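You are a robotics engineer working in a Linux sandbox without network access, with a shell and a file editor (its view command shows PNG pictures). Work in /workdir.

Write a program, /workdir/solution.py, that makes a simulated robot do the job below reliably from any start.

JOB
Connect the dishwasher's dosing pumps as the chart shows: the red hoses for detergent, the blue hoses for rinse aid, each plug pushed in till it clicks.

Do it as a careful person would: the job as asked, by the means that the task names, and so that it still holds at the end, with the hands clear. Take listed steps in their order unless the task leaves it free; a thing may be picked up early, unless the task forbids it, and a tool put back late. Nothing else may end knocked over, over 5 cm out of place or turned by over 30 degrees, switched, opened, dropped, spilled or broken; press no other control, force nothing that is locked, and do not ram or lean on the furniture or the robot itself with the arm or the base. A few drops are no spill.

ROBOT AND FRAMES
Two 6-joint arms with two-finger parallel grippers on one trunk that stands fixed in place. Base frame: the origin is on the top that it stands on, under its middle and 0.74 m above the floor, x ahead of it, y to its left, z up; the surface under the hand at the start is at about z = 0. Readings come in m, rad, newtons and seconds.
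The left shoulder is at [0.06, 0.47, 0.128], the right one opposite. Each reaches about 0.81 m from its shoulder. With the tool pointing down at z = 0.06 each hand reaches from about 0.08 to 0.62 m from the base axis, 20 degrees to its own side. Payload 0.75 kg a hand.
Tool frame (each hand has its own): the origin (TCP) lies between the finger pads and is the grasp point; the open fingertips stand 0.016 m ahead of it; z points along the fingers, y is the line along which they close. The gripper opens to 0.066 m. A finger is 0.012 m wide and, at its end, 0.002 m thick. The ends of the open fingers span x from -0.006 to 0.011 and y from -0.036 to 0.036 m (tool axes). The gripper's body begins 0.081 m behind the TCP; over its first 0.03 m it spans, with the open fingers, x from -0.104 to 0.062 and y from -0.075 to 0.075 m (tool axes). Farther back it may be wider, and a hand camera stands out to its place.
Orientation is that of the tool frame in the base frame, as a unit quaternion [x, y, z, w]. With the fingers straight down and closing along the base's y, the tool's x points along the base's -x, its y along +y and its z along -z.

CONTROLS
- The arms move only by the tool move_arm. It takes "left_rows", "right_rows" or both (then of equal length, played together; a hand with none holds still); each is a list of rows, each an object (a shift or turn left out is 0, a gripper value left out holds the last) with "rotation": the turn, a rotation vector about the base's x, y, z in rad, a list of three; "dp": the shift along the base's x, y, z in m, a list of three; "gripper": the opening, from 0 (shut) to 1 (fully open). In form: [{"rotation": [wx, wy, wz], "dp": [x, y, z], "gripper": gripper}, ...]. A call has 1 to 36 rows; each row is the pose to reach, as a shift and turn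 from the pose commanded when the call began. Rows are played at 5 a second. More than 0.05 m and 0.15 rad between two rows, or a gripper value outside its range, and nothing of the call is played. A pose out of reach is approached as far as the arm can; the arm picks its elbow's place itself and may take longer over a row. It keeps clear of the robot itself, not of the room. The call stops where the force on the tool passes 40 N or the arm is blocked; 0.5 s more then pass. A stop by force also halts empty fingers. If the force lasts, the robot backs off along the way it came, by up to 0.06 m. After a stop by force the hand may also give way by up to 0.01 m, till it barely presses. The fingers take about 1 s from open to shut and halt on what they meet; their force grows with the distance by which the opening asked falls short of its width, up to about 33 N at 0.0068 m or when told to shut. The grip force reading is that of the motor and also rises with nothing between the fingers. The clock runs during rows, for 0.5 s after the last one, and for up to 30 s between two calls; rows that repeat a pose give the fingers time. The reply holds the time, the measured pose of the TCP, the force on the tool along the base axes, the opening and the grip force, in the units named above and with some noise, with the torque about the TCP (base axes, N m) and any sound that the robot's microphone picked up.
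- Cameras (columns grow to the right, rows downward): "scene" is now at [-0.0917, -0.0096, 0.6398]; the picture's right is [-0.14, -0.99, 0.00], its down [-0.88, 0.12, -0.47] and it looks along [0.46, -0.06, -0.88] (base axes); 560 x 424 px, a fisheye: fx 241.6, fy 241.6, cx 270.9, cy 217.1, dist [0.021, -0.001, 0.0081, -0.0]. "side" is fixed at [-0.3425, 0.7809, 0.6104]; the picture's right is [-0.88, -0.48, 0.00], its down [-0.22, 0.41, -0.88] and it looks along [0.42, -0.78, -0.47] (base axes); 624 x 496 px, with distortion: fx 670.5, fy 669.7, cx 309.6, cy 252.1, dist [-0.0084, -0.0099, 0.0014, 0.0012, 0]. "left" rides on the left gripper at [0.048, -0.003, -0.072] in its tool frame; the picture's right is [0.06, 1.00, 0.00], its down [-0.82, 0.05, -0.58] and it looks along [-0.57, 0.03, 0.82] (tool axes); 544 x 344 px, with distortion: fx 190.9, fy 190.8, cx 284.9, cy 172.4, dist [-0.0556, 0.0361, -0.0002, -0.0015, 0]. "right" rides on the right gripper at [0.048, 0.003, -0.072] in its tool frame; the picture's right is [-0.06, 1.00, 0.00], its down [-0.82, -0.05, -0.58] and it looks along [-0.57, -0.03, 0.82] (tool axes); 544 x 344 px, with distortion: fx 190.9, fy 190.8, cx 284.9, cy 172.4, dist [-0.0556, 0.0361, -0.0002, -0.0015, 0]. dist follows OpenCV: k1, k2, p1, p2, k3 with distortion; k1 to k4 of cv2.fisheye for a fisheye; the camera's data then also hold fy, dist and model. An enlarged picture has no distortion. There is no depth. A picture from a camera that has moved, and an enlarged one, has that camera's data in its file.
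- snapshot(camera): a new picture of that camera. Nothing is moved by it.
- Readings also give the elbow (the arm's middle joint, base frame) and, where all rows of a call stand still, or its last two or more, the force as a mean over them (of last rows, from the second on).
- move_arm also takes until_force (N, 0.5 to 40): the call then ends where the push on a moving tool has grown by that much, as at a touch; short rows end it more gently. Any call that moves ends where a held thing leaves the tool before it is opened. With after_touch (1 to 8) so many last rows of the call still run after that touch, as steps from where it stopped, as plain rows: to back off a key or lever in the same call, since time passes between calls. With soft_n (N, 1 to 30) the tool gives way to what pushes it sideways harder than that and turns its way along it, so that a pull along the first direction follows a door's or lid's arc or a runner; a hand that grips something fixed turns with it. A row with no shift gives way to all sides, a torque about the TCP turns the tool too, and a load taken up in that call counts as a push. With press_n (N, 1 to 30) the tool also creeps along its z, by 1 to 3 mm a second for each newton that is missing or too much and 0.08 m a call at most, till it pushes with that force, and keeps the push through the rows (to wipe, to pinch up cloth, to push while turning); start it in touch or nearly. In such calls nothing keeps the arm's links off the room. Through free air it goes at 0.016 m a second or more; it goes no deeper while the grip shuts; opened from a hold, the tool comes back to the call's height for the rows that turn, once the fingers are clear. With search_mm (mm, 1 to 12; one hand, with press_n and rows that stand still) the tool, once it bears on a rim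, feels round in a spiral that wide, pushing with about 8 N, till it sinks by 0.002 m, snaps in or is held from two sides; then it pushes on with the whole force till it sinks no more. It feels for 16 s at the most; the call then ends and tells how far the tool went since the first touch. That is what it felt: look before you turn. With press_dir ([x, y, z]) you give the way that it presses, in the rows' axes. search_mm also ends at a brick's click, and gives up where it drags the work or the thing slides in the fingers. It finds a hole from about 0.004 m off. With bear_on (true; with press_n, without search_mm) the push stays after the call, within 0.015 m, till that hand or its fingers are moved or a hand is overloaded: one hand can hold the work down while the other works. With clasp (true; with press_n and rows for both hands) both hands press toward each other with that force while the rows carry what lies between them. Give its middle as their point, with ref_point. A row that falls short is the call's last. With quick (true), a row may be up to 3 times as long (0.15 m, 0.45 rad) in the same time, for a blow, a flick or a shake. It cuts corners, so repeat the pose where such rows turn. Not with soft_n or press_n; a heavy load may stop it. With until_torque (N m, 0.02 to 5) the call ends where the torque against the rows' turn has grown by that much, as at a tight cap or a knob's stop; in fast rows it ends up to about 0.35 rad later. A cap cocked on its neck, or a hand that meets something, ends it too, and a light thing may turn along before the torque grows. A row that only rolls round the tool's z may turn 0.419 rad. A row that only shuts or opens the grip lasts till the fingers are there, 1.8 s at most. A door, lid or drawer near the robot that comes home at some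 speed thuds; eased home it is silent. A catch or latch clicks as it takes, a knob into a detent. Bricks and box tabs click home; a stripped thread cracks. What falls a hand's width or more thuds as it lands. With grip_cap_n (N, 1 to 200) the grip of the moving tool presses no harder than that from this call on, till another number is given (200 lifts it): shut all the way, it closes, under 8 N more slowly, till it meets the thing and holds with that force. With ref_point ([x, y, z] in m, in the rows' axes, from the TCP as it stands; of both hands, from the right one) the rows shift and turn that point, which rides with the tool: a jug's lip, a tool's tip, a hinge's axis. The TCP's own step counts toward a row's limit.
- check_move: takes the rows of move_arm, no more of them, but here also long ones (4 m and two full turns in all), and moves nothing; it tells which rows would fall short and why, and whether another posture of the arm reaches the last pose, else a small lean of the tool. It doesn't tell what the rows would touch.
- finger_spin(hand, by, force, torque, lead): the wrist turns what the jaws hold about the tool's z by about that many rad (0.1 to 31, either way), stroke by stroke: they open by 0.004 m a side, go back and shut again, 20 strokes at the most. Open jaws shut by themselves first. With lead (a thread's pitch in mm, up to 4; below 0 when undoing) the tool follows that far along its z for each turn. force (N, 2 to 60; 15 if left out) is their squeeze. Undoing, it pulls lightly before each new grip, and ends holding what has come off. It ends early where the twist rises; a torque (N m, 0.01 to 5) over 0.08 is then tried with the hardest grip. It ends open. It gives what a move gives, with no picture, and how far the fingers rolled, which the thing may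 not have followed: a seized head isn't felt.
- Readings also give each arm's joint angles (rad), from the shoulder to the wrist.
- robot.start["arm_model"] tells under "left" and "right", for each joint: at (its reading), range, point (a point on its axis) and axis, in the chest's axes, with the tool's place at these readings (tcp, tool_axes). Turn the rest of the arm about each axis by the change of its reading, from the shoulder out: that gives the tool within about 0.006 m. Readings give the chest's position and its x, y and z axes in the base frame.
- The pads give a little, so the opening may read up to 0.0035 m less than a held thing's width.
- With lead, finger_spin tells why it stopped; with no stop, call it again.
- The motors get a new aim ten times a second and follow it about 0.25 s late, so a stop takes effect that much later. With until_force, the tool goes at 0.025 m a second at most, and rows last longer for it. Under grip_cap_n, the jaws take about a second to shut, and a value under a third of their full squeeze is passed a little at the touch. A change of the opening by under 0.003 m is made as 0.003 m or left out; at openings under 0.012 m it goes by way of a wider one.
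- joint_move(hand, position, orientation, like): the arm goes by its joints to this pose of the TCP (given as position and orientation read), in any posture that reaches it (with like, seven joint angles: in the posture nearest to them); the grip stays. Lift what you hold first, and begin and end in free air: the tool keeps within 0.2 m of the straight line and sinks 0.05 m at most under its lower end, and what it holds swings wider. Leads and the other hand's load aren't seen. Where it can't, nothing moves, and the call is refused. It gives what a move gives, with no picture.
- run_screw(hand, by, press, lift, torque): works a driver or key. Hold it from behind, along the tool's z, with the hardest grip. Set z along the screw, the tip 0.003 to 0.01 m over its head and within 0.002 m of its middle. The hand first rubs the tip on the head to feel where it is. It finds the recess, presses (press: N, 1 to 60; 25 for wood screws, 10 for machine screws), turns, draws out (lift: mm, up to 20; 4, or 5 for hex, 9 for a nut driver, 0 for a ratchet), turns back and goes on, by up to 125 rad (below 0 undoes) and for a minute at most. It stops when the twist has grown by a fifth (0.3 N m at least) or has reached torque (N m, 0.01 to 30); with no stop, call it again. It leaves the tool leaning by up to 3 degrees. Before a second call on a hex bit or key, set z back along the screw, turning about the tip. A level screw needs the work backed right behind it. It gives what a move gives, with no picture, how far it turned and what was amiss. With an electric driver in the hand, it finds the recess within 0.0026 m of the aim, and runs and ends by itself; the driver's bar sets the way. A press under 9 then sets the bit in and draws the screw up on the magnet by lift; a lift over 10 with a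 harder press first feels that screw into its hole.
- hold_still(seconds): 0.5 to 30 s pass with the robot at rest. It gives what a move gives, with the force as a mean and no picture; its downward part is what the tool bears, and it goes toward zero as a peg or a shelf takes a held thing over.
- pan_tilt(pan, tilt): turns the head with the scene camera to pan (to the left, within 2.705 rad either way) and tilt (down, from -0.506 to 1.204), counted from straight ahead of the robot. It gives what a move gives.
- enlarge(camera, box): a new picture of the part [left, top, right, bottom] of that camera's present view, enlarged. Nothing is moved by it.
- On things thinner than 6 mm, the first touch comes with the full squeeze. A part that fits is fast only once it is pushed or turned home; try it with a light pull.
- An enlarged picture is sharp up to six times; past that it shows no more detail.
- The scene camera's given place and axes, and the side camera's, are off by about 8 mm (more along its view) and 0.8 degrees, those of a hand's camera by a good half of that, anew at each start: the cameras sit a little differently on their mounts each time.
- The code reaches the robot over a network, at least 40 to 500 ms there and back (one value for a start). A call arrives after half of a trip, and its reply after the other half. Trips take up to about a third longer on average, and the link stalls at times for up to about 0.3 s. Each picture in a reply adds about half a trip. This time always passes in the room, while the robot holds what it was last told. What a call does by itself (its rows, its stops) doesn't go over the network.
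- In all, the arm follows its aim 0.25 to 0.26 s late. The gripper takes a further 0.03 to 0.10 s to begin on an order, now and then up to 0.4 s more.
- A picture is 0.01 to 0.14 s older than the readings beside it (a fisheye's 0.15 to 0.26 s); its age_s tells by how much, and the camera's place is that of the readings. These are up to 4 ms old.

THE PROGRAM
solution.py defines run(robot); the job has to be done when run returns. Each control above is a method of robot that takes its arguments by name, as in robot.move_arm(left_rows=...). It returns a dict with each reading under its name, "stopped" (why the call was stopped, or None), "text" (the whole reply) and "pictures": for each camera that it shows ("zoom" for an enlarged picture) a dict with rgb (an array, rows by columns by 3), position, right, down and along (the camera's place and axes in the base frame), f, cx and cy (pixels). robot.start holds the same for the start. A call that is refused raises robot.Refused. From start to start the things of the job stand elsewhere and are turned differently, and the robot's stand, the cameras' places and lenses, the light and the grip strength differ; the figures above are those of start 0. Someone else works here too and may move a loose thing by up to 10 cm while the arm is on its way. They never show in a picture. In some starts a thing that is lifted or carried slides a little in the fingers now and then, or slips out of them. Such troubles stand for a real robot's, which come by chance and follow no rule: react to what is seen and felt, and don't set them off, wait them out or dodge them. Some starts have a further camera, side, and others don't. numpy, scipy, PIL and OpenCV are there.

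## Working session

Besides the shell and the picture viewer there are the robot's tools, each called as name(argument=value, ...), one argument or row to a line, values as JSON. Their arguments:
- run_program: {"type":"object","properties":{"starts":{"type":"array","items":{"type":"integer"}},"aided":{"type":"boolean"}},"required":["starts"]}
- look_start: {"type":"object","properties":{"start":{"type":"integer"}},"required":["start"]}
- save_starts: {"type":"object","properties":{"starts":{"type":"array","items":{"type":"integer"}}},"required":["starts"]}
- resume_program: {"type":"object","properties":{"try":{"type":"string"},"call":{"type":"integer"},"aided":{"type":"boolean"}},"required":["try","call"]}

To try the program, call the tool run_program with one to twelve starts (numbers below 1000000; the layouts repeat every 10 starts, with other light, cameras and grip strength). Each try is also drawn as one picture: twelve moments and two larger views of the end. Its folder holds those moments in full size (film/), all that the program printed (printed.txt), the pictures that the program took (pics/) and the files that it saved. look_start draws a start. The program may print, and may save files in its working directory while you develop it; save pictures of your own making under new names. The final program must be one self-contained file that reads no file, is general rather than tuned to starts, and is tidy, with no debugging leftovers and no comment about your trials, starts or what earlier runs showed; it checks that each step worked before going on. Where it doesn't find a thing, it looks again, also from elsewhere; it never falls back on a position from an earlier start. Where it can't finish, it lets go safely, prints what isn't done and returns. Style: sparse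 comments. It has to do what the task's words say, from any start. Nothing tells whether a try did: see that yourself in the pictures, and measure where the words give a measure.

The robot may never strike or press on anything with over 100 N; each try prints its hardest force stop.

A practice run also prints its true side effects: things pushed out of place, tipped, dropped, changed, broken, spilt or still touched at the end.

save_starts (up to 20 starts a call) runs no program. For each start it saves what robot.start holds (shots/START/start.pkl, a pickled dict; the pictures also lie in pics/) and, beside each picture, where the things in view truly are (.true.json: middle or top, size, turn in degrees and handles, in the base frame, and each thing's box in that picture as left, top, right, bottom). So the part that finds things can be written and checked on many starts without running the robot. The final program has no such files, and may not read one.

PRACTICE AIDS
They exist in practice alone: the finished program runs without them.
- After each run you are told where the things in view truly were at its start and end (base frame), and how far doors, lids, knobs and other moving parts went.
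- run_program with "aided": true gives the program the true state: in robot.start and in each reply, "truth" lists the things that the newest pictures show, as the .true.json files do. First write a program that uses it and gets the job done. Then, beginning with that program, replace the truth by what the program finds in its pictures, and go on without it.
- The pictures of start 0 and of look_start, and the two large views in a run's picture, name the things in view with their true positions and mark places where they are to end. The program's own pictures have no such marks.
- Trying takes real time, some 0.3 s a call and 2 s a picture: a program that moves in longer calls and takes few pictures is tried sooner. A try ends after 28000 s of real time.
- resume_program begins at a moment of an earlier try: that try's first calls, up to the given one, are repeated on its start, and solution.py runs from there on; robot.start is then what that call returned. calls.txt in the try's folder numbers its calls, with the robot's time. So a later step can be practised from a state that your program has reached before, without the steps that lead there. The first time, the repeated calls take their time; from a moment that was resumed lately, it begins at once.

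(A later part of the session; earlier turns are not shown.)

View /workdir/pics/a.png

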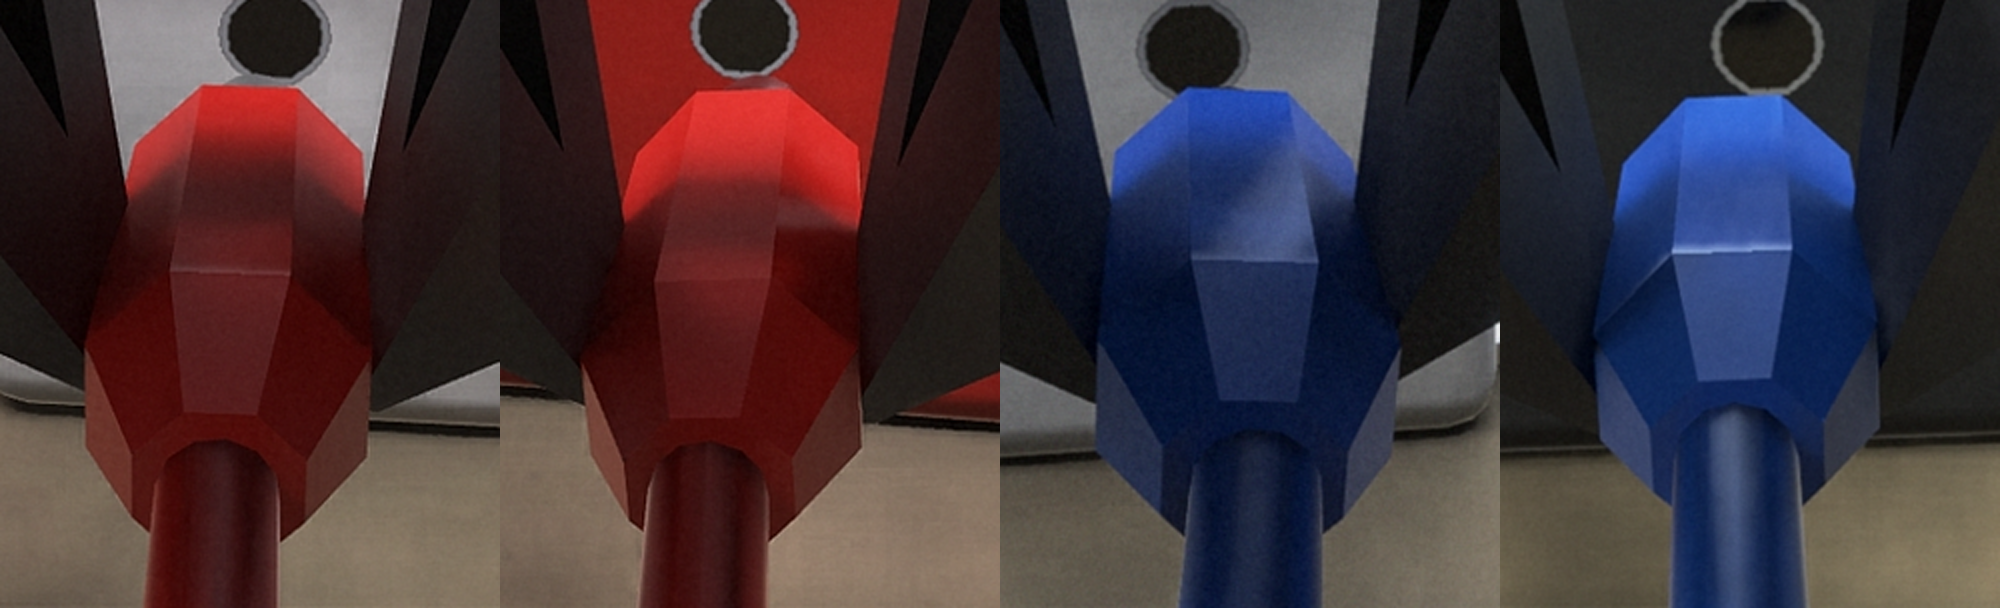

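```bash
cd /workdir && wc -l src/*.py dev/*.py | tail -60 && cat src/a_vis.py src/b_models.py
```

```text
   199 src/a_vis.py
    81 src/b_models.py
   101 src/c_arm.py
   119 src/d_hand.py
   112 src/e_scene.py
   285 src/f_job.py
    29 dev/b1.py
    42 dev/base.py
    27 dev/bundle.py
    67 dev/dbg.py
    18 dev/e1.py
    13 dev/e2.py
    55 dev/e3.py
     6 dev/e4.py
    18 dev/k1.py
    25 dev/k2.py
    22 dev/k3.py
    17 dev/l1.py
    10 dev/l2.py
    16 dev/m.py
    13 dev/p1.py
    15 dev/p2.py
    13 dev/plot1.py
    23 dev/rect.py
    17 dev/replay.py
    19 dev/rigm.py
    15 dev/s1.py
    24 dev/s2.py
   897 dev/sol.py
   892 dev/sol020.py
    12 dev/st.py
    19 dev/t1.py
    14 dev/t2.py
    27 dev/t3.py
    24 dev/t4.py
    56 dev/t5.py
    45 dev/t6.py
    58 dev/t7.py
    27 dev/tap.py
    21 dev/util.py
     9 dev/v1.py
     5 dev/v2.py
   211 dev/vis.py
    17 dev/x1.py
  3735 total
from collections import namedtuple
from itertools import combinations

import cv2
import numpy as np
from scipy.spatial.transform import Rotation

X, Y, Z = np.eye(3)
Fit = namedtuple("Fit", "view share count doubt")


def turn(vector):
    return cv2.Rodrigues(np.asarray(vector, float))[0]


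def turn_vector(matrix):
    return Rotation.from_matrix(matrix).as_rotvec()


def pose(place=(0, 0, 0), axes=np.eye(3)):
    out = np.eye(4)
    out[:3, :3], out[:3, 3] = axes, place
    return out


def inverse(frame):
    return pose(-frame[:3, :3].T @ frame[:3, 3], frame[:3, :3].T)


def apply(frame, points):
    return np.asarray(points, float) @ frame[:3, :3].T + frame[:3, 3]


def nudge(step, pivot):
    """The motion that turns by step[3:] about pivot and shifts by step[:3]."""
    axes = turn(step[3:])
    return pose(pivot - axes @ pivot + step[:3], axes)


def unit(vectors):
    vectors = np.asarray(vectors, float)
    return vectors / (np.linalg.norm(vectors, axis=-1, keepdims=True) + 1e-12)


class Picture:
    def __init__(self, data):
        self.rgb = np.asarray(data["rgb"], np.float32)
        axes = np.column_stack([data["right"], data["down"], data["along"]])
        self.camera = pose(data["position"], Rotation.from_matrix(axes).as_matrix())
        self.focal = np.array([data["f"], data.get("fy", data["f"])], float)
        self.centre = np.array([data["cx"], data["cy"]], float)
        self.dist = np.append(data.get("dist", []), np.zeros(5))
        self.fisheye = data.get("model") == "fisheye"
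        self.size = np.array(self.rgb.shape[1::-1])
        self.smooth = cv2.GaussianBlur(self.rgb, (0, 0), 0.8)

    def pixels(self, points):
        """Pixels of points that are given in the camera's frame."""
        xy = points[..., :2] / np.maximum(points[..., 2:], 1e-3)
        r2 = (xy**2).sum(-1, keepdims=True)
        k = self.dist
        if self.fisheye:
            r = np.sqrt(r2) + 1e-9
            a = np.arctan(r)
            xy = xy * a * (1 + k[0] * a**2 + k[1] * a**4 + k[2] * a**6 + k[3] * a**8) / r
        elif k.any():
            r2 = np.minimum(r2, 5.0)
            skew = k[[3, 2]]
            xy = xy * (1 + k[0] * r2 + k[1] * r2**2 + k[4] * r2**3 + 2 * (xy @ skew)[..., None]) + r2 * skew
        return xy * self.focal + self.centre

    def inside(self, pixels, margin=0):
        return ((pixels >= margin) & (pixels <= self.size - 1 - margin)).all(-1)


def sample(image, pixels):
    grid = np.asarray(pixels, np.float32)
    flat = grid.reshape(-1, 2)
    side = int(np.sqrt(len(flat))) + 1
    square = np.resize(flat, (side, side, 2))
    out = cv2.remap(image, square, None, cv2.INTER_LINEAR, borderMode=cv2.BORDER_REPLICATE)
    return out.reshape(side * side, -1)[:len(flat)].reshape(grid.shape[:-1] + image.shape[2:])


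def line_edges(a, b, outward, step, spacing=0.003):
    """Edge points from a to b: place, direction, the way across, and the change of colour that way."""
    a, b = np.asarray(a, float), np.asarray(b, float)
    count = max(2, int(np.linalg.norm(b - a) / spacing))
    places = a + np.outer((np.arange(count) + 1) / (count + 1), b - a)
    return np.stack(np.broadcast_arrays(places, unit(b - a), outward, unit(step)), axis=1)


def rect_edges(centre, u, v, step):
    centre = np.asarray(centre, float)
    return np.concatenate([line_edges(centre + a - b, centre + a + b, unit(a), step)
                           for a, b in ((u, v), (-u, v), (v, u), (-v, u))])


def ring_edges(centre, radius, step, count):
    angles = np.linspace(0, 2 * np.pi, count, endpoint=False)
    out = np.outer(np.cos(angles), Y) + np.outer(np.sin(angles), Z)
    return np.stack(np.broadcast_arrays(centre + radius * out, np.cross(X, out), out, unit(step)), axis=1)


def behind(outlines, margin=0.006):
    """A test for the pixels that these outlines, in the camera's frame, cover."""
    def hidden(picture, pixels):
        mask = np.zeros(picture.size[::-1], np.uint8)
        for outline in outlines:
            outline = np.round(picture.pixels(outline)).astype(np.int32)
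            cv2.fillPoly(mask, [outline], 1)
            cv2.polylines(mask, [outline], True, 1, max(1, int(2 * margin * picture.focal[0])))
        return sample(mask, pixels) > 0
    return hidden


def change_along(change, step):
    """How much of a change of colour goes the way of a step; a step of nothing stands for any way."""
    return np.where(step.any(-1), (change * step).sum(-1), np.linalg.norm(change, axis=-1))


def find_edges(picture, view, edges, reach, hidden=None):
    """Seeks each edge across itself; gives the pixels found, the normals and how clear each find is."""
    at = picture.pixels(apply(view, edges[:, 0]))
    along, out = (picture.pixels(apply(view, edges[:, 0] + 1e-4 * edges[:, i])) - at for i in (1, 2))
    along = unit(along)
    normal = along[:, ::-1] * [1, -1]
    normal *= np.sign((normal * out).sum(1))[:, None]
    offsets = np.arange(-reach - 2, reach + 3)
    track = at[:, None] + offsets[:, None] * normal[:, None]
    profile = sum(sample(picture.smooth, track + s * along[:, None]) for s in (-1.5, 0, 1.5)) / 3
    slope = change_along(profile[:, 2:] - profile[:, :-2], edges[:, None, 3])
    contrast = change_along(np.log((profile[:, 2:] + 20) / (profile[:, :-2] + 20)), edges[:, None, 3])
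    peak = (slope[:, 1:-1] >= slope[:, :-2]) & (slope[:, 1:-1] > slope[:, 2:])
    merit = peak * np.clip(contrast[:, 1:-1], 0, 0.6) * np.exp(-0.5 * (offsets[2:-2] / (reach + 0.5))**2)
    if hidden is not None:
        merit *= ~hidden(picture, track[:, 2:-2])
    rows, best = np.arange(len(at)), merit.argmax(1)
    left, top, right = (slope[rows, best + i] for i in range(3))
    shift = offsets[best + 2] + np.clip(0.5 * (left - right) / np.minimum(left - 2 * top + right, -1e-6), -1, 1)
    seen = picture.inside(at, 3) & (apply(view, edges[:, 0])[:, 2] > 0.02)
    if hidden is not None:
        seen &= ~hidden(picture, at)
    return at + shift[:, None] * normal, normal, seen * np.clip(merit[rows, best] / 0.1 - 0.3, 0, 1), seen


def fit_view(pictures, edges_of, view, pivot, spread, reaches, hidden=None, start=None):
    """Fits a thing's pose in the camera's frame to its edges. Reaches are angles; spread is the prior's."""
    step = np.zeros(6) if start is None else np.array(start, float)
    prior = np.diag(1 / np.square(spread))
    for reach in reaches:
        finds = []
        for picture in pictures:
            now = view @ nudge(step, pivot)
            edges, span = edges_of(now), max(2, int(reach * picture.focal[0]))
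            found, normal, clear, seen = find_edges(picture, now, edges, span, hidden)
            finds.append((picture, edges[seen, 0], found[seen], normal[seen], clear[seen], max(0.6, span / 4)))

        def misses(step):
            now = view @ nudge(step, pivot)
            return np.concatenate([((p.pixels(apply(now, places)) - found) * normal).sum(1) / scale
                                   for p, places, found, normal, _, scale in finds])

        clear = np.concatenate([f[4] for f in finds])
        for _ in range(4):
            miss = misses(step)
            slope = np.column_stack([(misses(step + d) - miss) / 1e-5 for d in 1e-5 * np.eye(6)])
            weight = clear / (1 + miss**2 / 2)**2
            information = 0.3 * slope.T * weight @ slope + prior
            step = step - np.linalg.solve(information, 0.3 * slope.T * weight @ miss + prior @ step)
    return Fit(view @ nudge(step, pivot), weight.sum() / max(len(weight), 1), weight.sum(),
               np.sqrt(np.diag(np.linalg.inv(information))))


def search_view(picture, edges, view, pivot, steps, blur, hidden=None):
    """Of many steps away from view, the one that lays the edges best on the picture's."""
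    logs = np.log(cv2.GaussianBlur(picture.rgb, (0, 0), blur) + 20)
    at = picture.pixels(apply(view, edges[:, 0]))
    keep = picture.inside(at, -40) & (apply(view, edges[:, 0])[:, 2] > 0.02)
    edges, at = edges[keep], at[keep]
    along, out = (picture.pixels(apply(view, edges[:, 0] + 1e-4 * edges[:, i])) - at for i in (1, 2))
    normal = unit(along)[:, ::-1] * [1, -1]
    normal *= blur * np.sign((normal * out).sum(1))[:, None]
    grid = np.dstack(np.meshgrid(*map(np.arange, picture.size)))
    free = np.float32(picture.inside(grid, 2) & (True if hidden is None else ~hidden(picture, grid)))
    scores = []
    for some in np.array_split(steps, len(steps) // 500 + 1):
        turned = Rotation.from_rotvec(some[:, 3:]).as_matrix()
        places = (edges[:, 0] - pivot) @ turned.transpose(0, 2, 1) + pivot + some[:, None, :3]
        at = picture.pixels(apply(view, places))
        contrast = change_along(sample(logs, at + normal) - sample(logs, at - normal), edges[:, 3])
        scores.append((np.clip(contrast, -0.4, 0.4) * sample(free, at)).sum(1))
    return steps[np.concatenate(scores).argmax()]


def step_grid(*ranges):
    """All steps that lie within (limit, spacing) on each of the six axes."""
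    axes = [np.arange(-round(r[0] / r[1]), round(r[0] / r[1]) + 1) * r[1] if r else [0.0] for r in ranges]
    return np.stack(np.meshgrid(*axes), -1).reshape(-1, 6)


RED, BLUE, WHITE, DARK, GREY, TABLE = (np.log(np.array(c) + 20.0) for c in (
    (170, 25, 22), (25, 60, 150), (200, 195, 185), (22, 22, 22), (105, 105, 105), (140, 118, 85)))


def finger_corners(width, side):
    """A finger's outline as its camera sees it: inner edge, the tip's two corners, outer edge."""
    corners = np.array([[-19.5, 4.8, -35], [-1.3, -0.5, 14.3], [8.7, -0.2, 15.4], [17.4, 21, -30]]) / 1000
    return (corners + width / 2 * Y) * [1, side, 1]


def finger_edges(width):
    edges = []
    for side in (1, -1):
        a, b, c, d = finger_corners(width, side)
        edges += [line_edges(p, q, out, GREY - DARK, 0.0015)
                  for p, q, out in ((a, b, -side * Y), (b, c, -side * Y), (c, d, X + Z))]
    return np.concatenate(edges)


def finger_outlines(width):
    outlines = []
    for side in (1, -1):
        a, b, c, d = finger_corners(width, side)
        root, wide = a + 0.6 * (a - b), 0.1 * side * Y
        corners = np.array([root, b, c, d, d + wide + 0.001 * X, root + wide])
        outlines.append(np.concatenate([np.linspace(p, q, 8) for p, q in zip(corners, np.roll(corners, -1, 0))]))
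    return outlines


# The rig's frame: origin under the middle of the block's face, x into the faces, y to the left.
PORT_Z = 0.04
COLOURS = {"red": RED, "blue": BLUE}
CHART = {"red": (("OUTLET", 0.33), ("IN", 0.199), ("OUT", 0.145), ("WASH", 0.03)),
         "blue": (("OUTLET", -0.33), ("IN", -0.145), ("OUT", -0.199), ("RINSE", -0.03))}


def rig_edges(from_above):
    edges = []
    for colour, side in ((RED, 1), (BLUE, -1)):
        can, pump, block = side * np.array([0.33, 0.172, 0.03])
        for y, face, hole, rim in ((can, colour, 0.0034, 0.0051), (pump + 0.027, WHITE, 0.004, 0),
                                   (pump - 0.027, WHITE, 0.004, 0), (block, DARK, 0.0035, 0.005)):
            label = rect_edges([0, y, 0.062], 0.0219 * Y, 0.0064 * Z, (GREY if face is DARK else face) - DARK)
            edges += [label, ring_edges(np.array([0, y, PORT_Z]), hole, GREY - DARK, 20)]
            if rim:
                edges.append(ring_edges(np.array([0, y, PORT_Z]), rim, face - GREY, 20))
        for y, half, z, face in ((can, 0.045, 0.0017, colour), (pump, 0.05, 0.003, WHITE), (block, 0.027, 0.002, DARK)):
            edges.append(line_edges([0.001, y - half, z], [0.001, y + half, z], -Z, TABLE - face))
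        for z, out in ((0.058, -Z), (0.0664, Z)):
            edges.append(line_edges([0, block - 0.018, z], [0, block + 0.018, z], out, DARK - WHITE, 0.002))
        edges += [line_edges([0.003, side * 0.062, 0.005], [0.003, side * 0.062, 0.065], side * Y, TABLE - DARK),
                  rect_edges([0, can, 0.1119], 0.044 * Y, 0.025 * Z, colour - WHITE),
                  ring_edges(np.array([-0.0126, pump, 0.1009]), 0.0081, colour - GREY, 16),
                  ring_edges(np.array([-0.0076, pump, 0.1009]), 0.0259, WHITE - colour, 32)]
        if from_above:
            edges.append(rect_edges([0.0354, pump, 0.1321], 0.045 * Y, 0.015 * X, WHITE - colour))
            edges += [line_edges([0.002, can + s * 0.05, 0], [0.002, can + s * 0.05, 0.15], s * Y, TABLE - colour, 0.005)
                      for s in (1, -1)]
    return np.concatenate(edges)


RIG_EDGES, RIG_EDGES_FROM_ABOVE = rig_edges(False), rig_edges(True)

# A plug's frame: origin in its middle, x toward the pin.
PLUG_HALF, PLUG_Z, HOSE_LENGTH, HOSE_RADIUS = 0.024, 0.0074, 0.38, 0.0036
PLUG_CORNERS = np.array([[x, r * np.cos(a), r * np.sin(a)] for a in np.pi / 8 * np.arange(1, 16, 2)
                         for x, r in ((-0.024, 0.0046), (-0.0162, 0.008), (0.0093, 0.008), (0.0103, 0.0075))])


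def plug_outline(view):
    seen = apply(view, PLUG_CORNERS)
    return PLUG_CORNERS[cv2.convexHull(np.float32(1000 * seen[:, :2] / seen[:, 2:]), returnPoints=False)[:, 0]]


def plug_edges(view, colour):
    hull = plug_outline(view)
    paling = COLOURS[colour].mean() - COLOURS[colour]
    return np.concatenate([line_edges(a, b, unit(a + b + 0.012 * X), paling, 0.0008)
                           for a, b in zip(hull, np.roll(hull, 1, 0))])
```

```bash
cd /workdir && cat src/c_arm.py src/d_hand.py
```

```text
def difference(a, b):
    return np.append(a[:3, 3] - b[:3, 3], turn_vector(a[:3, :3] @ b[:3, :3].T))


def moved(frame, step):
    step = np.append(step, np.zeros(3))
    return pose(frame[:3, 3] + step[:3], turn(step[3:6]) @ frame[:3, :3])


class Arm:
    """One arm. Its joints are soft and stick, so each aim leads its joint by the width of that play."""

    JOINTS = [0, 1, 3, 4, 5, 6]
    STIFFNESS = np.array([150, 300, 250, 80, 70, 10])
    MOST_SAG = np.array([0.012, 0.012, 0.015, 0.04, 0.04, 0.04])

    def __init__(self, robot, side):
        self.robot, self.side = robot, side
        model = robot.start["arm_model"][side]
        chest = np.array(robot.start["chest position"])
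        self.rest = np.array(model["at"])[self.JOINTS]
        self.hinges = np.array(model["point"])[self.JOINTS] + chest
        self.axes = unit(np.array(model["axis"])[self.JOINTS])
        self.rest_tcp = np.array(model["tcp"]) + chest
        self.read(robot.start)
        self.aim, self.sag = self.tool, np.zeros(6)

    def read(self, reply):
        self.tool = pose(reply[self.side + "_position"],
                         Rotation.from_quat(reply[self.side + "_orientation"]).as_matrix())
        self.joints = np.array(reply[self.side + "_joint angles"])[self.JOINTS]
        self.width = reply[self.side + "_width"]
        self.force = np.array(reply[self.side + "_wrist_force"])
        self.stopped, self.heard = reply.get("stopped"), str(reply.get("heard", ""))

    def jacobian(self, joints):
        frame, axes, hinges = np.eye(4), [], []
        for axis, hinge, angle in zip(self.axes, self.hinges, joints - self.rest):
            axes.append(frame[:3, :3] @ axis)
            hinges.append(apply(frame, hinge))
            frame = frame @ nudge(np.append(np.zeros(3), axis * angle), hinge)
        return np.vstack([np.cross(axes, apply(frame, self.rest_tcp) - np.array(hinges)).T, np.transpose(axes)])

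    def play(self, tool):
        reach = np.linalg.norm(tool[:2, 3] - self.hinges[0, :2])
        return np.array([0.0025, 0.003 + 0.028 * reach, 0.007, 0.002, 0.003, 0.001])

    def rows(self, aims):
        steps = [difference(aim, self.aim) for aim in aims]
        return [{"dp": step[:3].tolist(), "rotation": step[3:].tolist()} for step in steps]

    def send(self, aims, gripper=None):
        for first in range(0, len(aims), 36):
            rows = self.rows(aims[first:first + 36])
            if gripper is not None:
                rows[0]["gripper"] = gripper
            self.read(self.robot.move_arm(**{self.side + "_rows": rows}))
            self.aim = aims[first:first + 36][-1]
            if self.stopped:
                self.aim, self.sag = self.tool, np.zeros(6)
                break

    def reaches(self, goals):
        return "short" not in self.robot.check_move(**{self.side + "_rows": self.rows(goals)})["text"]

    def go(self, goals, gripper=None, pace=0.03):
        place, joints, aims = self.tool, self.joints, []
        for goal in goals:
            whole = difference(goal, place)
            count = int(max(np.linalg.norm(whole[:3]) / pace, np.linalg.norm(whole[3:]) / 0.1)) + 1
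            for _ in range(count):
                change = np.linalg.lstsq(self.jacobian(joints), whole / count, rcond=0.005)[0]
                place, joints = moved(place, whole / count), joints + change
                way = np.sign(change) * (abs(change) > 0.0008)
                aims.append(moved(place, self.sag + self.jacobian(joints) @ (way * self.play(place))))
        before = self.joints
        self.send(aims + aims[-1:], gripper)
        if not self.stopped:
            jacobian, play = self.jacobian(self.joints), self.play(self.tool)
            lead, sag = np.linalg.solve(jacobian, np.column_stack([difference(self.aim, self.tool), self.sag])).T
            went = (abs(self.joints - before) > 0.001) & (way != 0)
            sag = jacobian @ np.where(went, lead - way * play, np.clip(sag, lead - play, lead + play))
            self.sag = np.clip(sag, -self.MOST_SAG, self.MOST_SAG)

    def press(self, goal, force, point):
        """A short step, with the lead that each joint needs for a force at a point on top."""
        jacobian = self.jacobian(self.joints)
        change = np.linalg.lstsq(jacobian, difference(goal, self.tool), rcond=0.005)[0]
        wrench = np.append(force, np.cross(point - self.tool[:3, 3], force))
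        lead = np.clip(change / 0.001, -1, 1) * self.play(goal) + jacobian.T @ wrench / self.STIFFNESS
        step = difference(moved(goal, self.sag + jacobian @ lead), self.aim)
        self.send([moved(self.aim, step * share) for share in (0.5, 1, 1)])

    def relax(self):
        step = difference(moved(self.tool, self.sag), self.aim)
        self.send([moved(self.aim, step * share) for share in (0.35, 0.7, 1)])

    def grip(self, opening):
        self.send([self.aim] * 2, opening)


def facing(yaw, tilt):
    """The axes of a hand that points down, leant forward by tilt and turned by yaw."""
    return turn(yaw * Z) @ turn(-tilt * Y) @ np.diag([-1.0, 1, -1])


def heading(frame):
    return np.arctan2(frame[1, 0], frame[0, 0])


class Hand:
    """An arm with its camera. Poses are in the rig's frame, and sights of the rig correct the readings."""

    def __init__(self, robot, side):
        self.robot, self.side, self.arm = robot, side, Arm(robot, side)
        self.lens = Picture(robot.start["pictures"][side])
        self.mount = inverse(self.arm.tool) @ self.lens.camera
        self.tool_view = inverse(self.mount)
        self.rig, self.error = np.eye(4), np.zeros(6)
        self.held = None

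    @property
    def pose(self):
        return moved(inverse(self.rig) @ self.arm.tool, self.error)

    @property
    def view(self):
        return self.tool_view @ inverse(self.pose)

    @property
    def plug(self):
        return self.pose @ self.held

    @property
    def depth(self):
        """How far the held plug's tip lies beyond the ports' faces."""
        return apply(self.plug, PLUG_HALF * X)[0]

    def reading(self, goal):
        return self.rig @ moved(goal, -self.error)

    def reaches(self, *goals):
        """Whether the arm can pass through the goals, with some room to spare at the last."""
        goals = [self.reading(goal) for goal in goals]
        spare = 0.005 * unit((self.arm.hinges[0] - goals[-1][:3, 3]) * [1, 1, 0]) - 0.004 * Z
        return self.arm.reaches(goals + [moved(goals[-1], spare)])

    def go(self, *goals, gripper=None, within=np.inf, pace=0.03):
        """Passes through the goals, and tells whether it got to the last."""
        for _ in range(4):
            self.arm.go([self.reading(goal) for goal in goals], gripper, pace)
            goals, gripper = goals[-1:], None
            miss = np.linalg.norm(difference(goals[0], self.pose)[:3])
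            if miss < within or self.arm.stopped:
                break
        return not self.arm.stopped and miss < within + 0.003

    def press(self, goal, force):
        self.arm.press(self.reading(goal), force * self.rig[:3, 0], apply(self.arm.tool @ self.held, 0.02 * X))

    def shoot(self, around=None, half=0.5):
        """A picture from the hand, whole or enlarged around a place."""
        if around is None:
            picture = Picture(self.robot.snapshot(camera=self.side)["pictures"][self.side])
        else:
            half = half * np.array([1, 0.63]) * self.lens.focal
            middle = np.clip(self.lens.pixels(apply(self.view, around)), half, self.lens.size - half)
            box = [int(v) for v in (*(middle - half), *(middle + half))]
            picture = Picture(self.robot.enlarge(camera=self.side, box=box)["pictures"]["zoom"])
        self.arm.tool = picture.camera @ inverse(self.mount)
        return picture

    def fingers(self):
        return [apply(self.tool_view, outline) for outline in finger_outlines(self.arm.width)]

    def find_fingers(self):
        pictures = [self.shoot(), self.shoot(self.pose[:3, 3], 0.45)]
        edges, lens = finger_edges(self.arm.width), np.array([0.0476, self.mount[1, 3], -0.071])
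        view = inverse(pose(lens, self.mount[:3, :3]))
        start = search_view(pictures[0], edges, view, lens, step_grid(*[(0.012, 0.002)] * 3, 0, 0, 0), 2)
        fit = fit_view(pictures, lambda _: edges, view, lens, [0.004] * 3 + [0.006] * 3, [0.03, 0.015, 0.006],
                       start=start)
        if fit.share > 0.55:
            self.tool_view = fit.view
        return fit.share > 0.55

    def find_rig(self, pictures, around, doubt):
        """Fits the rig near a point on it, and corrects the hand's pose by that."""
        view, tcp, outlines = self.view, self.pose[:3, 3], self.fingers()
        if self.held is not None:
            outlines.append(apply(self.tool_view @ self.held, plug_outline(self.tool_view @ self.held)))
        hidden, far = behind(outlines), 0.08 - tcp[0]
        edges = RIG_EDGES[abs(RIG_EDGES[:, 0, 1] - tcp[1]) < 1.3 * far]
        reaches, start = [0.015, 0.01, 0.007, 0.005, 0.003], None
        if doubt > 0.005:
            near = edges[abs(edges[:, 0, 1] - around[1]) < 0.06][::2]
            shifts = step_grid((0.04, 0.01), (0.06, 0.003), (0.04, 0.003), 0, 0, 0)
            turns = step_grid((0.008, 0.004), (0.003, 0.003), (0.003, 0.003), (0.12, 0.02), (0.1, 0.05), (0.15, 0.03))
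            for some, steps in ((near, shifts), (edges[::3], turns)):
                view = view @ nudge(search_view(pictures[0], some, view, around, steps, 2, hidden), around)
            reaches = [0.03, 0.03, 0.02, 0.02, 0.015] + reaches
        else:
            steps = step_grid((doubt / 2, doubt / 4), *[(2 * doubt, min(0.01 * far, doubt / 3))] * 2, 0, 0, 0)
            start = search_view(pictures[0], edges, view, tcp, steps, 1.3, hidden)
        fit = fit_view(pictures, lambda _: edges, view, tcp, [doubt] * 3 + [3 * doubt] * 3, reaches, hidden, start)
        found = fit.share > 0.4 and fit.count > 25
        if found:
            self.error = difference(inverse(fit.view) @ self.tool_view, inverse(self.rig) @ self.arm.tool)
        return found

    def find_plug(self, picture, colour, guess, spread, search):
        """The pose of a plug near a guess, or None."""
        view, hidden, origin = self.view @ guess, behind(self.fingers(), 0), np.zeros(3)
        start = search_view(picture, plug_edges(view, colour), view, origin, step_grid(*search),
                            0.007 * picture.focal[0], hidden)
        fit = fit_view([picture], lambda v: plug_edges(v, colour), view, origin, spread,
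                       [0.025, 0.015, 0.01, 0.005, 0.005], hidden, start)
        return inverse(self.view) @ fit.view if fit.share > 0.45 else None
```

```bash
cd /workdir && cat src/e_scene.py
```

```text
def find_rig_from_head(whole, closer):
    """The rig's pose in the head camera's frame."""
    view, origin = inverse(whole.camera) @ pose([0.28, 0, 0]), np.zeros(3)
    steps = step_grid((0.11, 0.005), (0.09, 0.005), 0, 0, 0, (0.15, 0.03))
    view = view @ nudge(search_view(whole, RIG_EDGES_FROM_ABOVE[::4], view, origin, steps, 1.5), origin)
    return fit_view(closer, lambda _: RIG_EDGES_FROM_ABOVE, view, origin, [0.02] * 6,
                    [0.02, 0.02, 0.01, 0.01, 0.005, 0.005, 0.003])


def tint(rgb, colour):
    """How surely each pixel has the hoses' colour, from 0 to 1."""
    red, green, blue = np.moveaxis(np.log(rgb + 8), -1, 0)
    lead = red - np.maximum(green, blue) - 0.4 if colour == "red" else blue - red - 0.35
    return np.float32(np.clip(lead / 0.35, 0, 1))


class Plan:
    """The top in front of the rig as seen from above, a cell to each millimetre."""

    CORNER, SHAPE = np.array([-0.47, -0.5]), (500, 1000)

    def __init__(self, pictures, view):
        self.view = view
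        cells = np.dstack([*np.indices(self.SHAPE), np.full(self.SHAPE, 1000 * PLUG_Z)])
        places = apply(view, cells / 1000 + [*self.CORNER, 0])
        self.rgb = np.zeros(self.SHAPE + (3,), np.float32)
        for picture in pictures:
            pixels = picture.pixels(places)
            self.rgb = np.where(picture.inside(pixels)[..., None], sample(picture.smooth, pixels), self.rgb)
        self.tints = {colour: tint(self.rgb, colour) for colour in COLOURS}

    def at(self, image, places):
        return sample(image, 1000 * (np.asarray(places)[..., :2] - self.CORNER)[..., ::-1])

    def cover(self, frame, along, across):
        """The share that hoses cover of two strips beside a frame's x axis, given in millimetres."""
        across = np.arange(*across)
        places = np.stack(np.meshgrid(np.arange(*along), np.r_[-across, across], 0), -1) / 1000
        return self.at(sum(self.tints.values()), apply(frame, places)).mean()

    def crowding(self, frame):
        """How much lies where the fingers would come down."""
        return self.cover(frame, (-16, 6), (11, 18))

    def clearance(self, without):
        """Each cell's distance from the nearest hose, leaving out what lies along a course."""
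        free = np.uint8(sum(self.tints.values()) < 0.5)
        cv2.polylines(free, [np.int32(1000 * (without - self.CORNER)[:, ::-1])], False, 1, 22)
        return cv2.distanceTransform(free, cv2.DIST_L2, 3) / 1000

    def flattened(self, place):
        """Where a raised point shows on the plan."""
        eye = inverse(self.view)[:3, 3]
        return eye + (place - eye) * (eye[2] - PLUG_Z) / (eye[2] - place[2])

    def shows(self, colour, plug):
        places = [self.flattened(apply(plug, x * X)) for x in np.linspace(-0.035, -0.018, 8)]
        return self.at(self.tints[colour], places).mean() > 0.6

    def plugs(self, colour, most):
        """Lying plugs as (likeness, pose), the likeliest first."""
        image = self.tints[colour] * (np.arange(self.SHAPE[0]) / 1000 + self.CORNER[0] < -0.002)[:, None]
        across, along = np.meshgrid(np.arange(-36, 37), np.arange(-36, 37))
        yaws, scores = np.radians(np.arange(0, 360, 6)), []
        for yaw in yaws:
            x, y = along * np.cos(yaw) + across * np.sin(yaw), abs(across * np.cos(yaw) - along * np.sin(yaw))
            half = np.interp(x, [-34, -25, -24, -16], [2.5, 2.5, 4, 7])
            parts = ((0.45, (x > -22) & (x < 9) & (y < half) & (y > 3)), (0.2, (abs(x + 7) < 16) & (y <= 3)),
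                     (0.35, (x > -34) & (x < -23) & (y < half)), (-0.35, (x > 13) & (x < 21) & (y < 7)),
                     (-0.5, (x > -30) & (x < 13) & (y > half + 2.5) & (y < half + 6)))
            scores.append(cv2.filter2D(image, -1, np.float32(sum(w * part / part.sum() for w, part in parts))))
        best, which, found = np.max(scores, 0), np.argmax(scores, 0), []
        while len(found) < most and best.max() > 0.6:
            cell = np.unravel_index(best.argmax(), best.shape)
            yaw = yaws[which[cell]]
            found.append((best[cell], pose([*(np.array(cell) / 1000 + self.CORNER), PLUG_Z], turn(yaw * Z))))
            ends = [np.round(cell + k * np.array([np.cos(yaw), np.sin(yaw)])).astype(int)[::-1] for k in (-22, 12)]
            cv2.line(best, *map(tuple, ends), 0, 17)
        return found

    def trace(self, colour, plug, others):
        """For each other plug, the cost and the course of the best hose from this plug to it."""
        image = cv2.GaussianBlur(self.tints[colour], (0, 0), 1.5)
        rears = [self.flattened(apply(p, -PLUG_HALF * X))[:2] for p in [plug] + others]
        courses, yaws, costs = np.array([rears[:1]]), np.array([heading(plug) + np.pi]), np.zeros(1)
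        bends, best = np.linspace(-0.4, 0.4, 9), [(np.inf, None)] * len(others)
        for length in np.arange(0.005, 1.15 * HOSE_LENGTH, 0.005):
            yaws = (yaws[:, None] + bends).ravel()
            heads = np.repeat(courses[:, -1], len(bends), 0) + 0.005 * np.column_stack([np.cos(yaws), np.sin(yaws)])
            costs = (costs[:, None] + 4 * bends**2).ravel() + np.clip(1 - self.at(image, heads) / 0.85, 0, 1)
            order = np.argsort(costs)
            cells = np.round(np.column_stack([heads / 0.002, yaws % (2 * np.pi) / 0.2])[order]) @ [1e6, 1e3, 1]
            keep = order[np.sort(np.unique(cells, return_index=True)[1])[:2500]]
            courses = np.concatenate([courses[keep // len(bends)], heads[keep, None]], 1)
            yaws, costs = yaws[keep], costs[keep]
            for i, other in enumerate(others):
                total = (costs + ((courses[:, -1] - rears[i + 1])**2).sum(1) / 0.004**2
                         + 10 * (1 - np.cos(yaws - heading(other))) + ((length - HOSE_LENGTH) / 0.012)**2)
                if total.min() < best[i][0]:
                    best[i] = total.min(), courses[total.argmin()]
        return best

    def pairs(self, colour, plugs):
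        """The plugs two by two as the hoses join them, each pair with its hose's cost and course."""
        links = {}
        for i in range(len(plugs) - 1):
            for j, link in enumerate(self.trace(colour, plugs[i], plugs[i + 1:]), i + 1):
                links[i, j] = link
        ways = [way for way in combinations(links, len(plugs) // 2) if len(set(sum(way, ()))) == 2 * len(way)]
        return {pair: links[pair] for pair in min(ways, key=lambda way: sum(min(links[p][0], 60) for p in way))}
```

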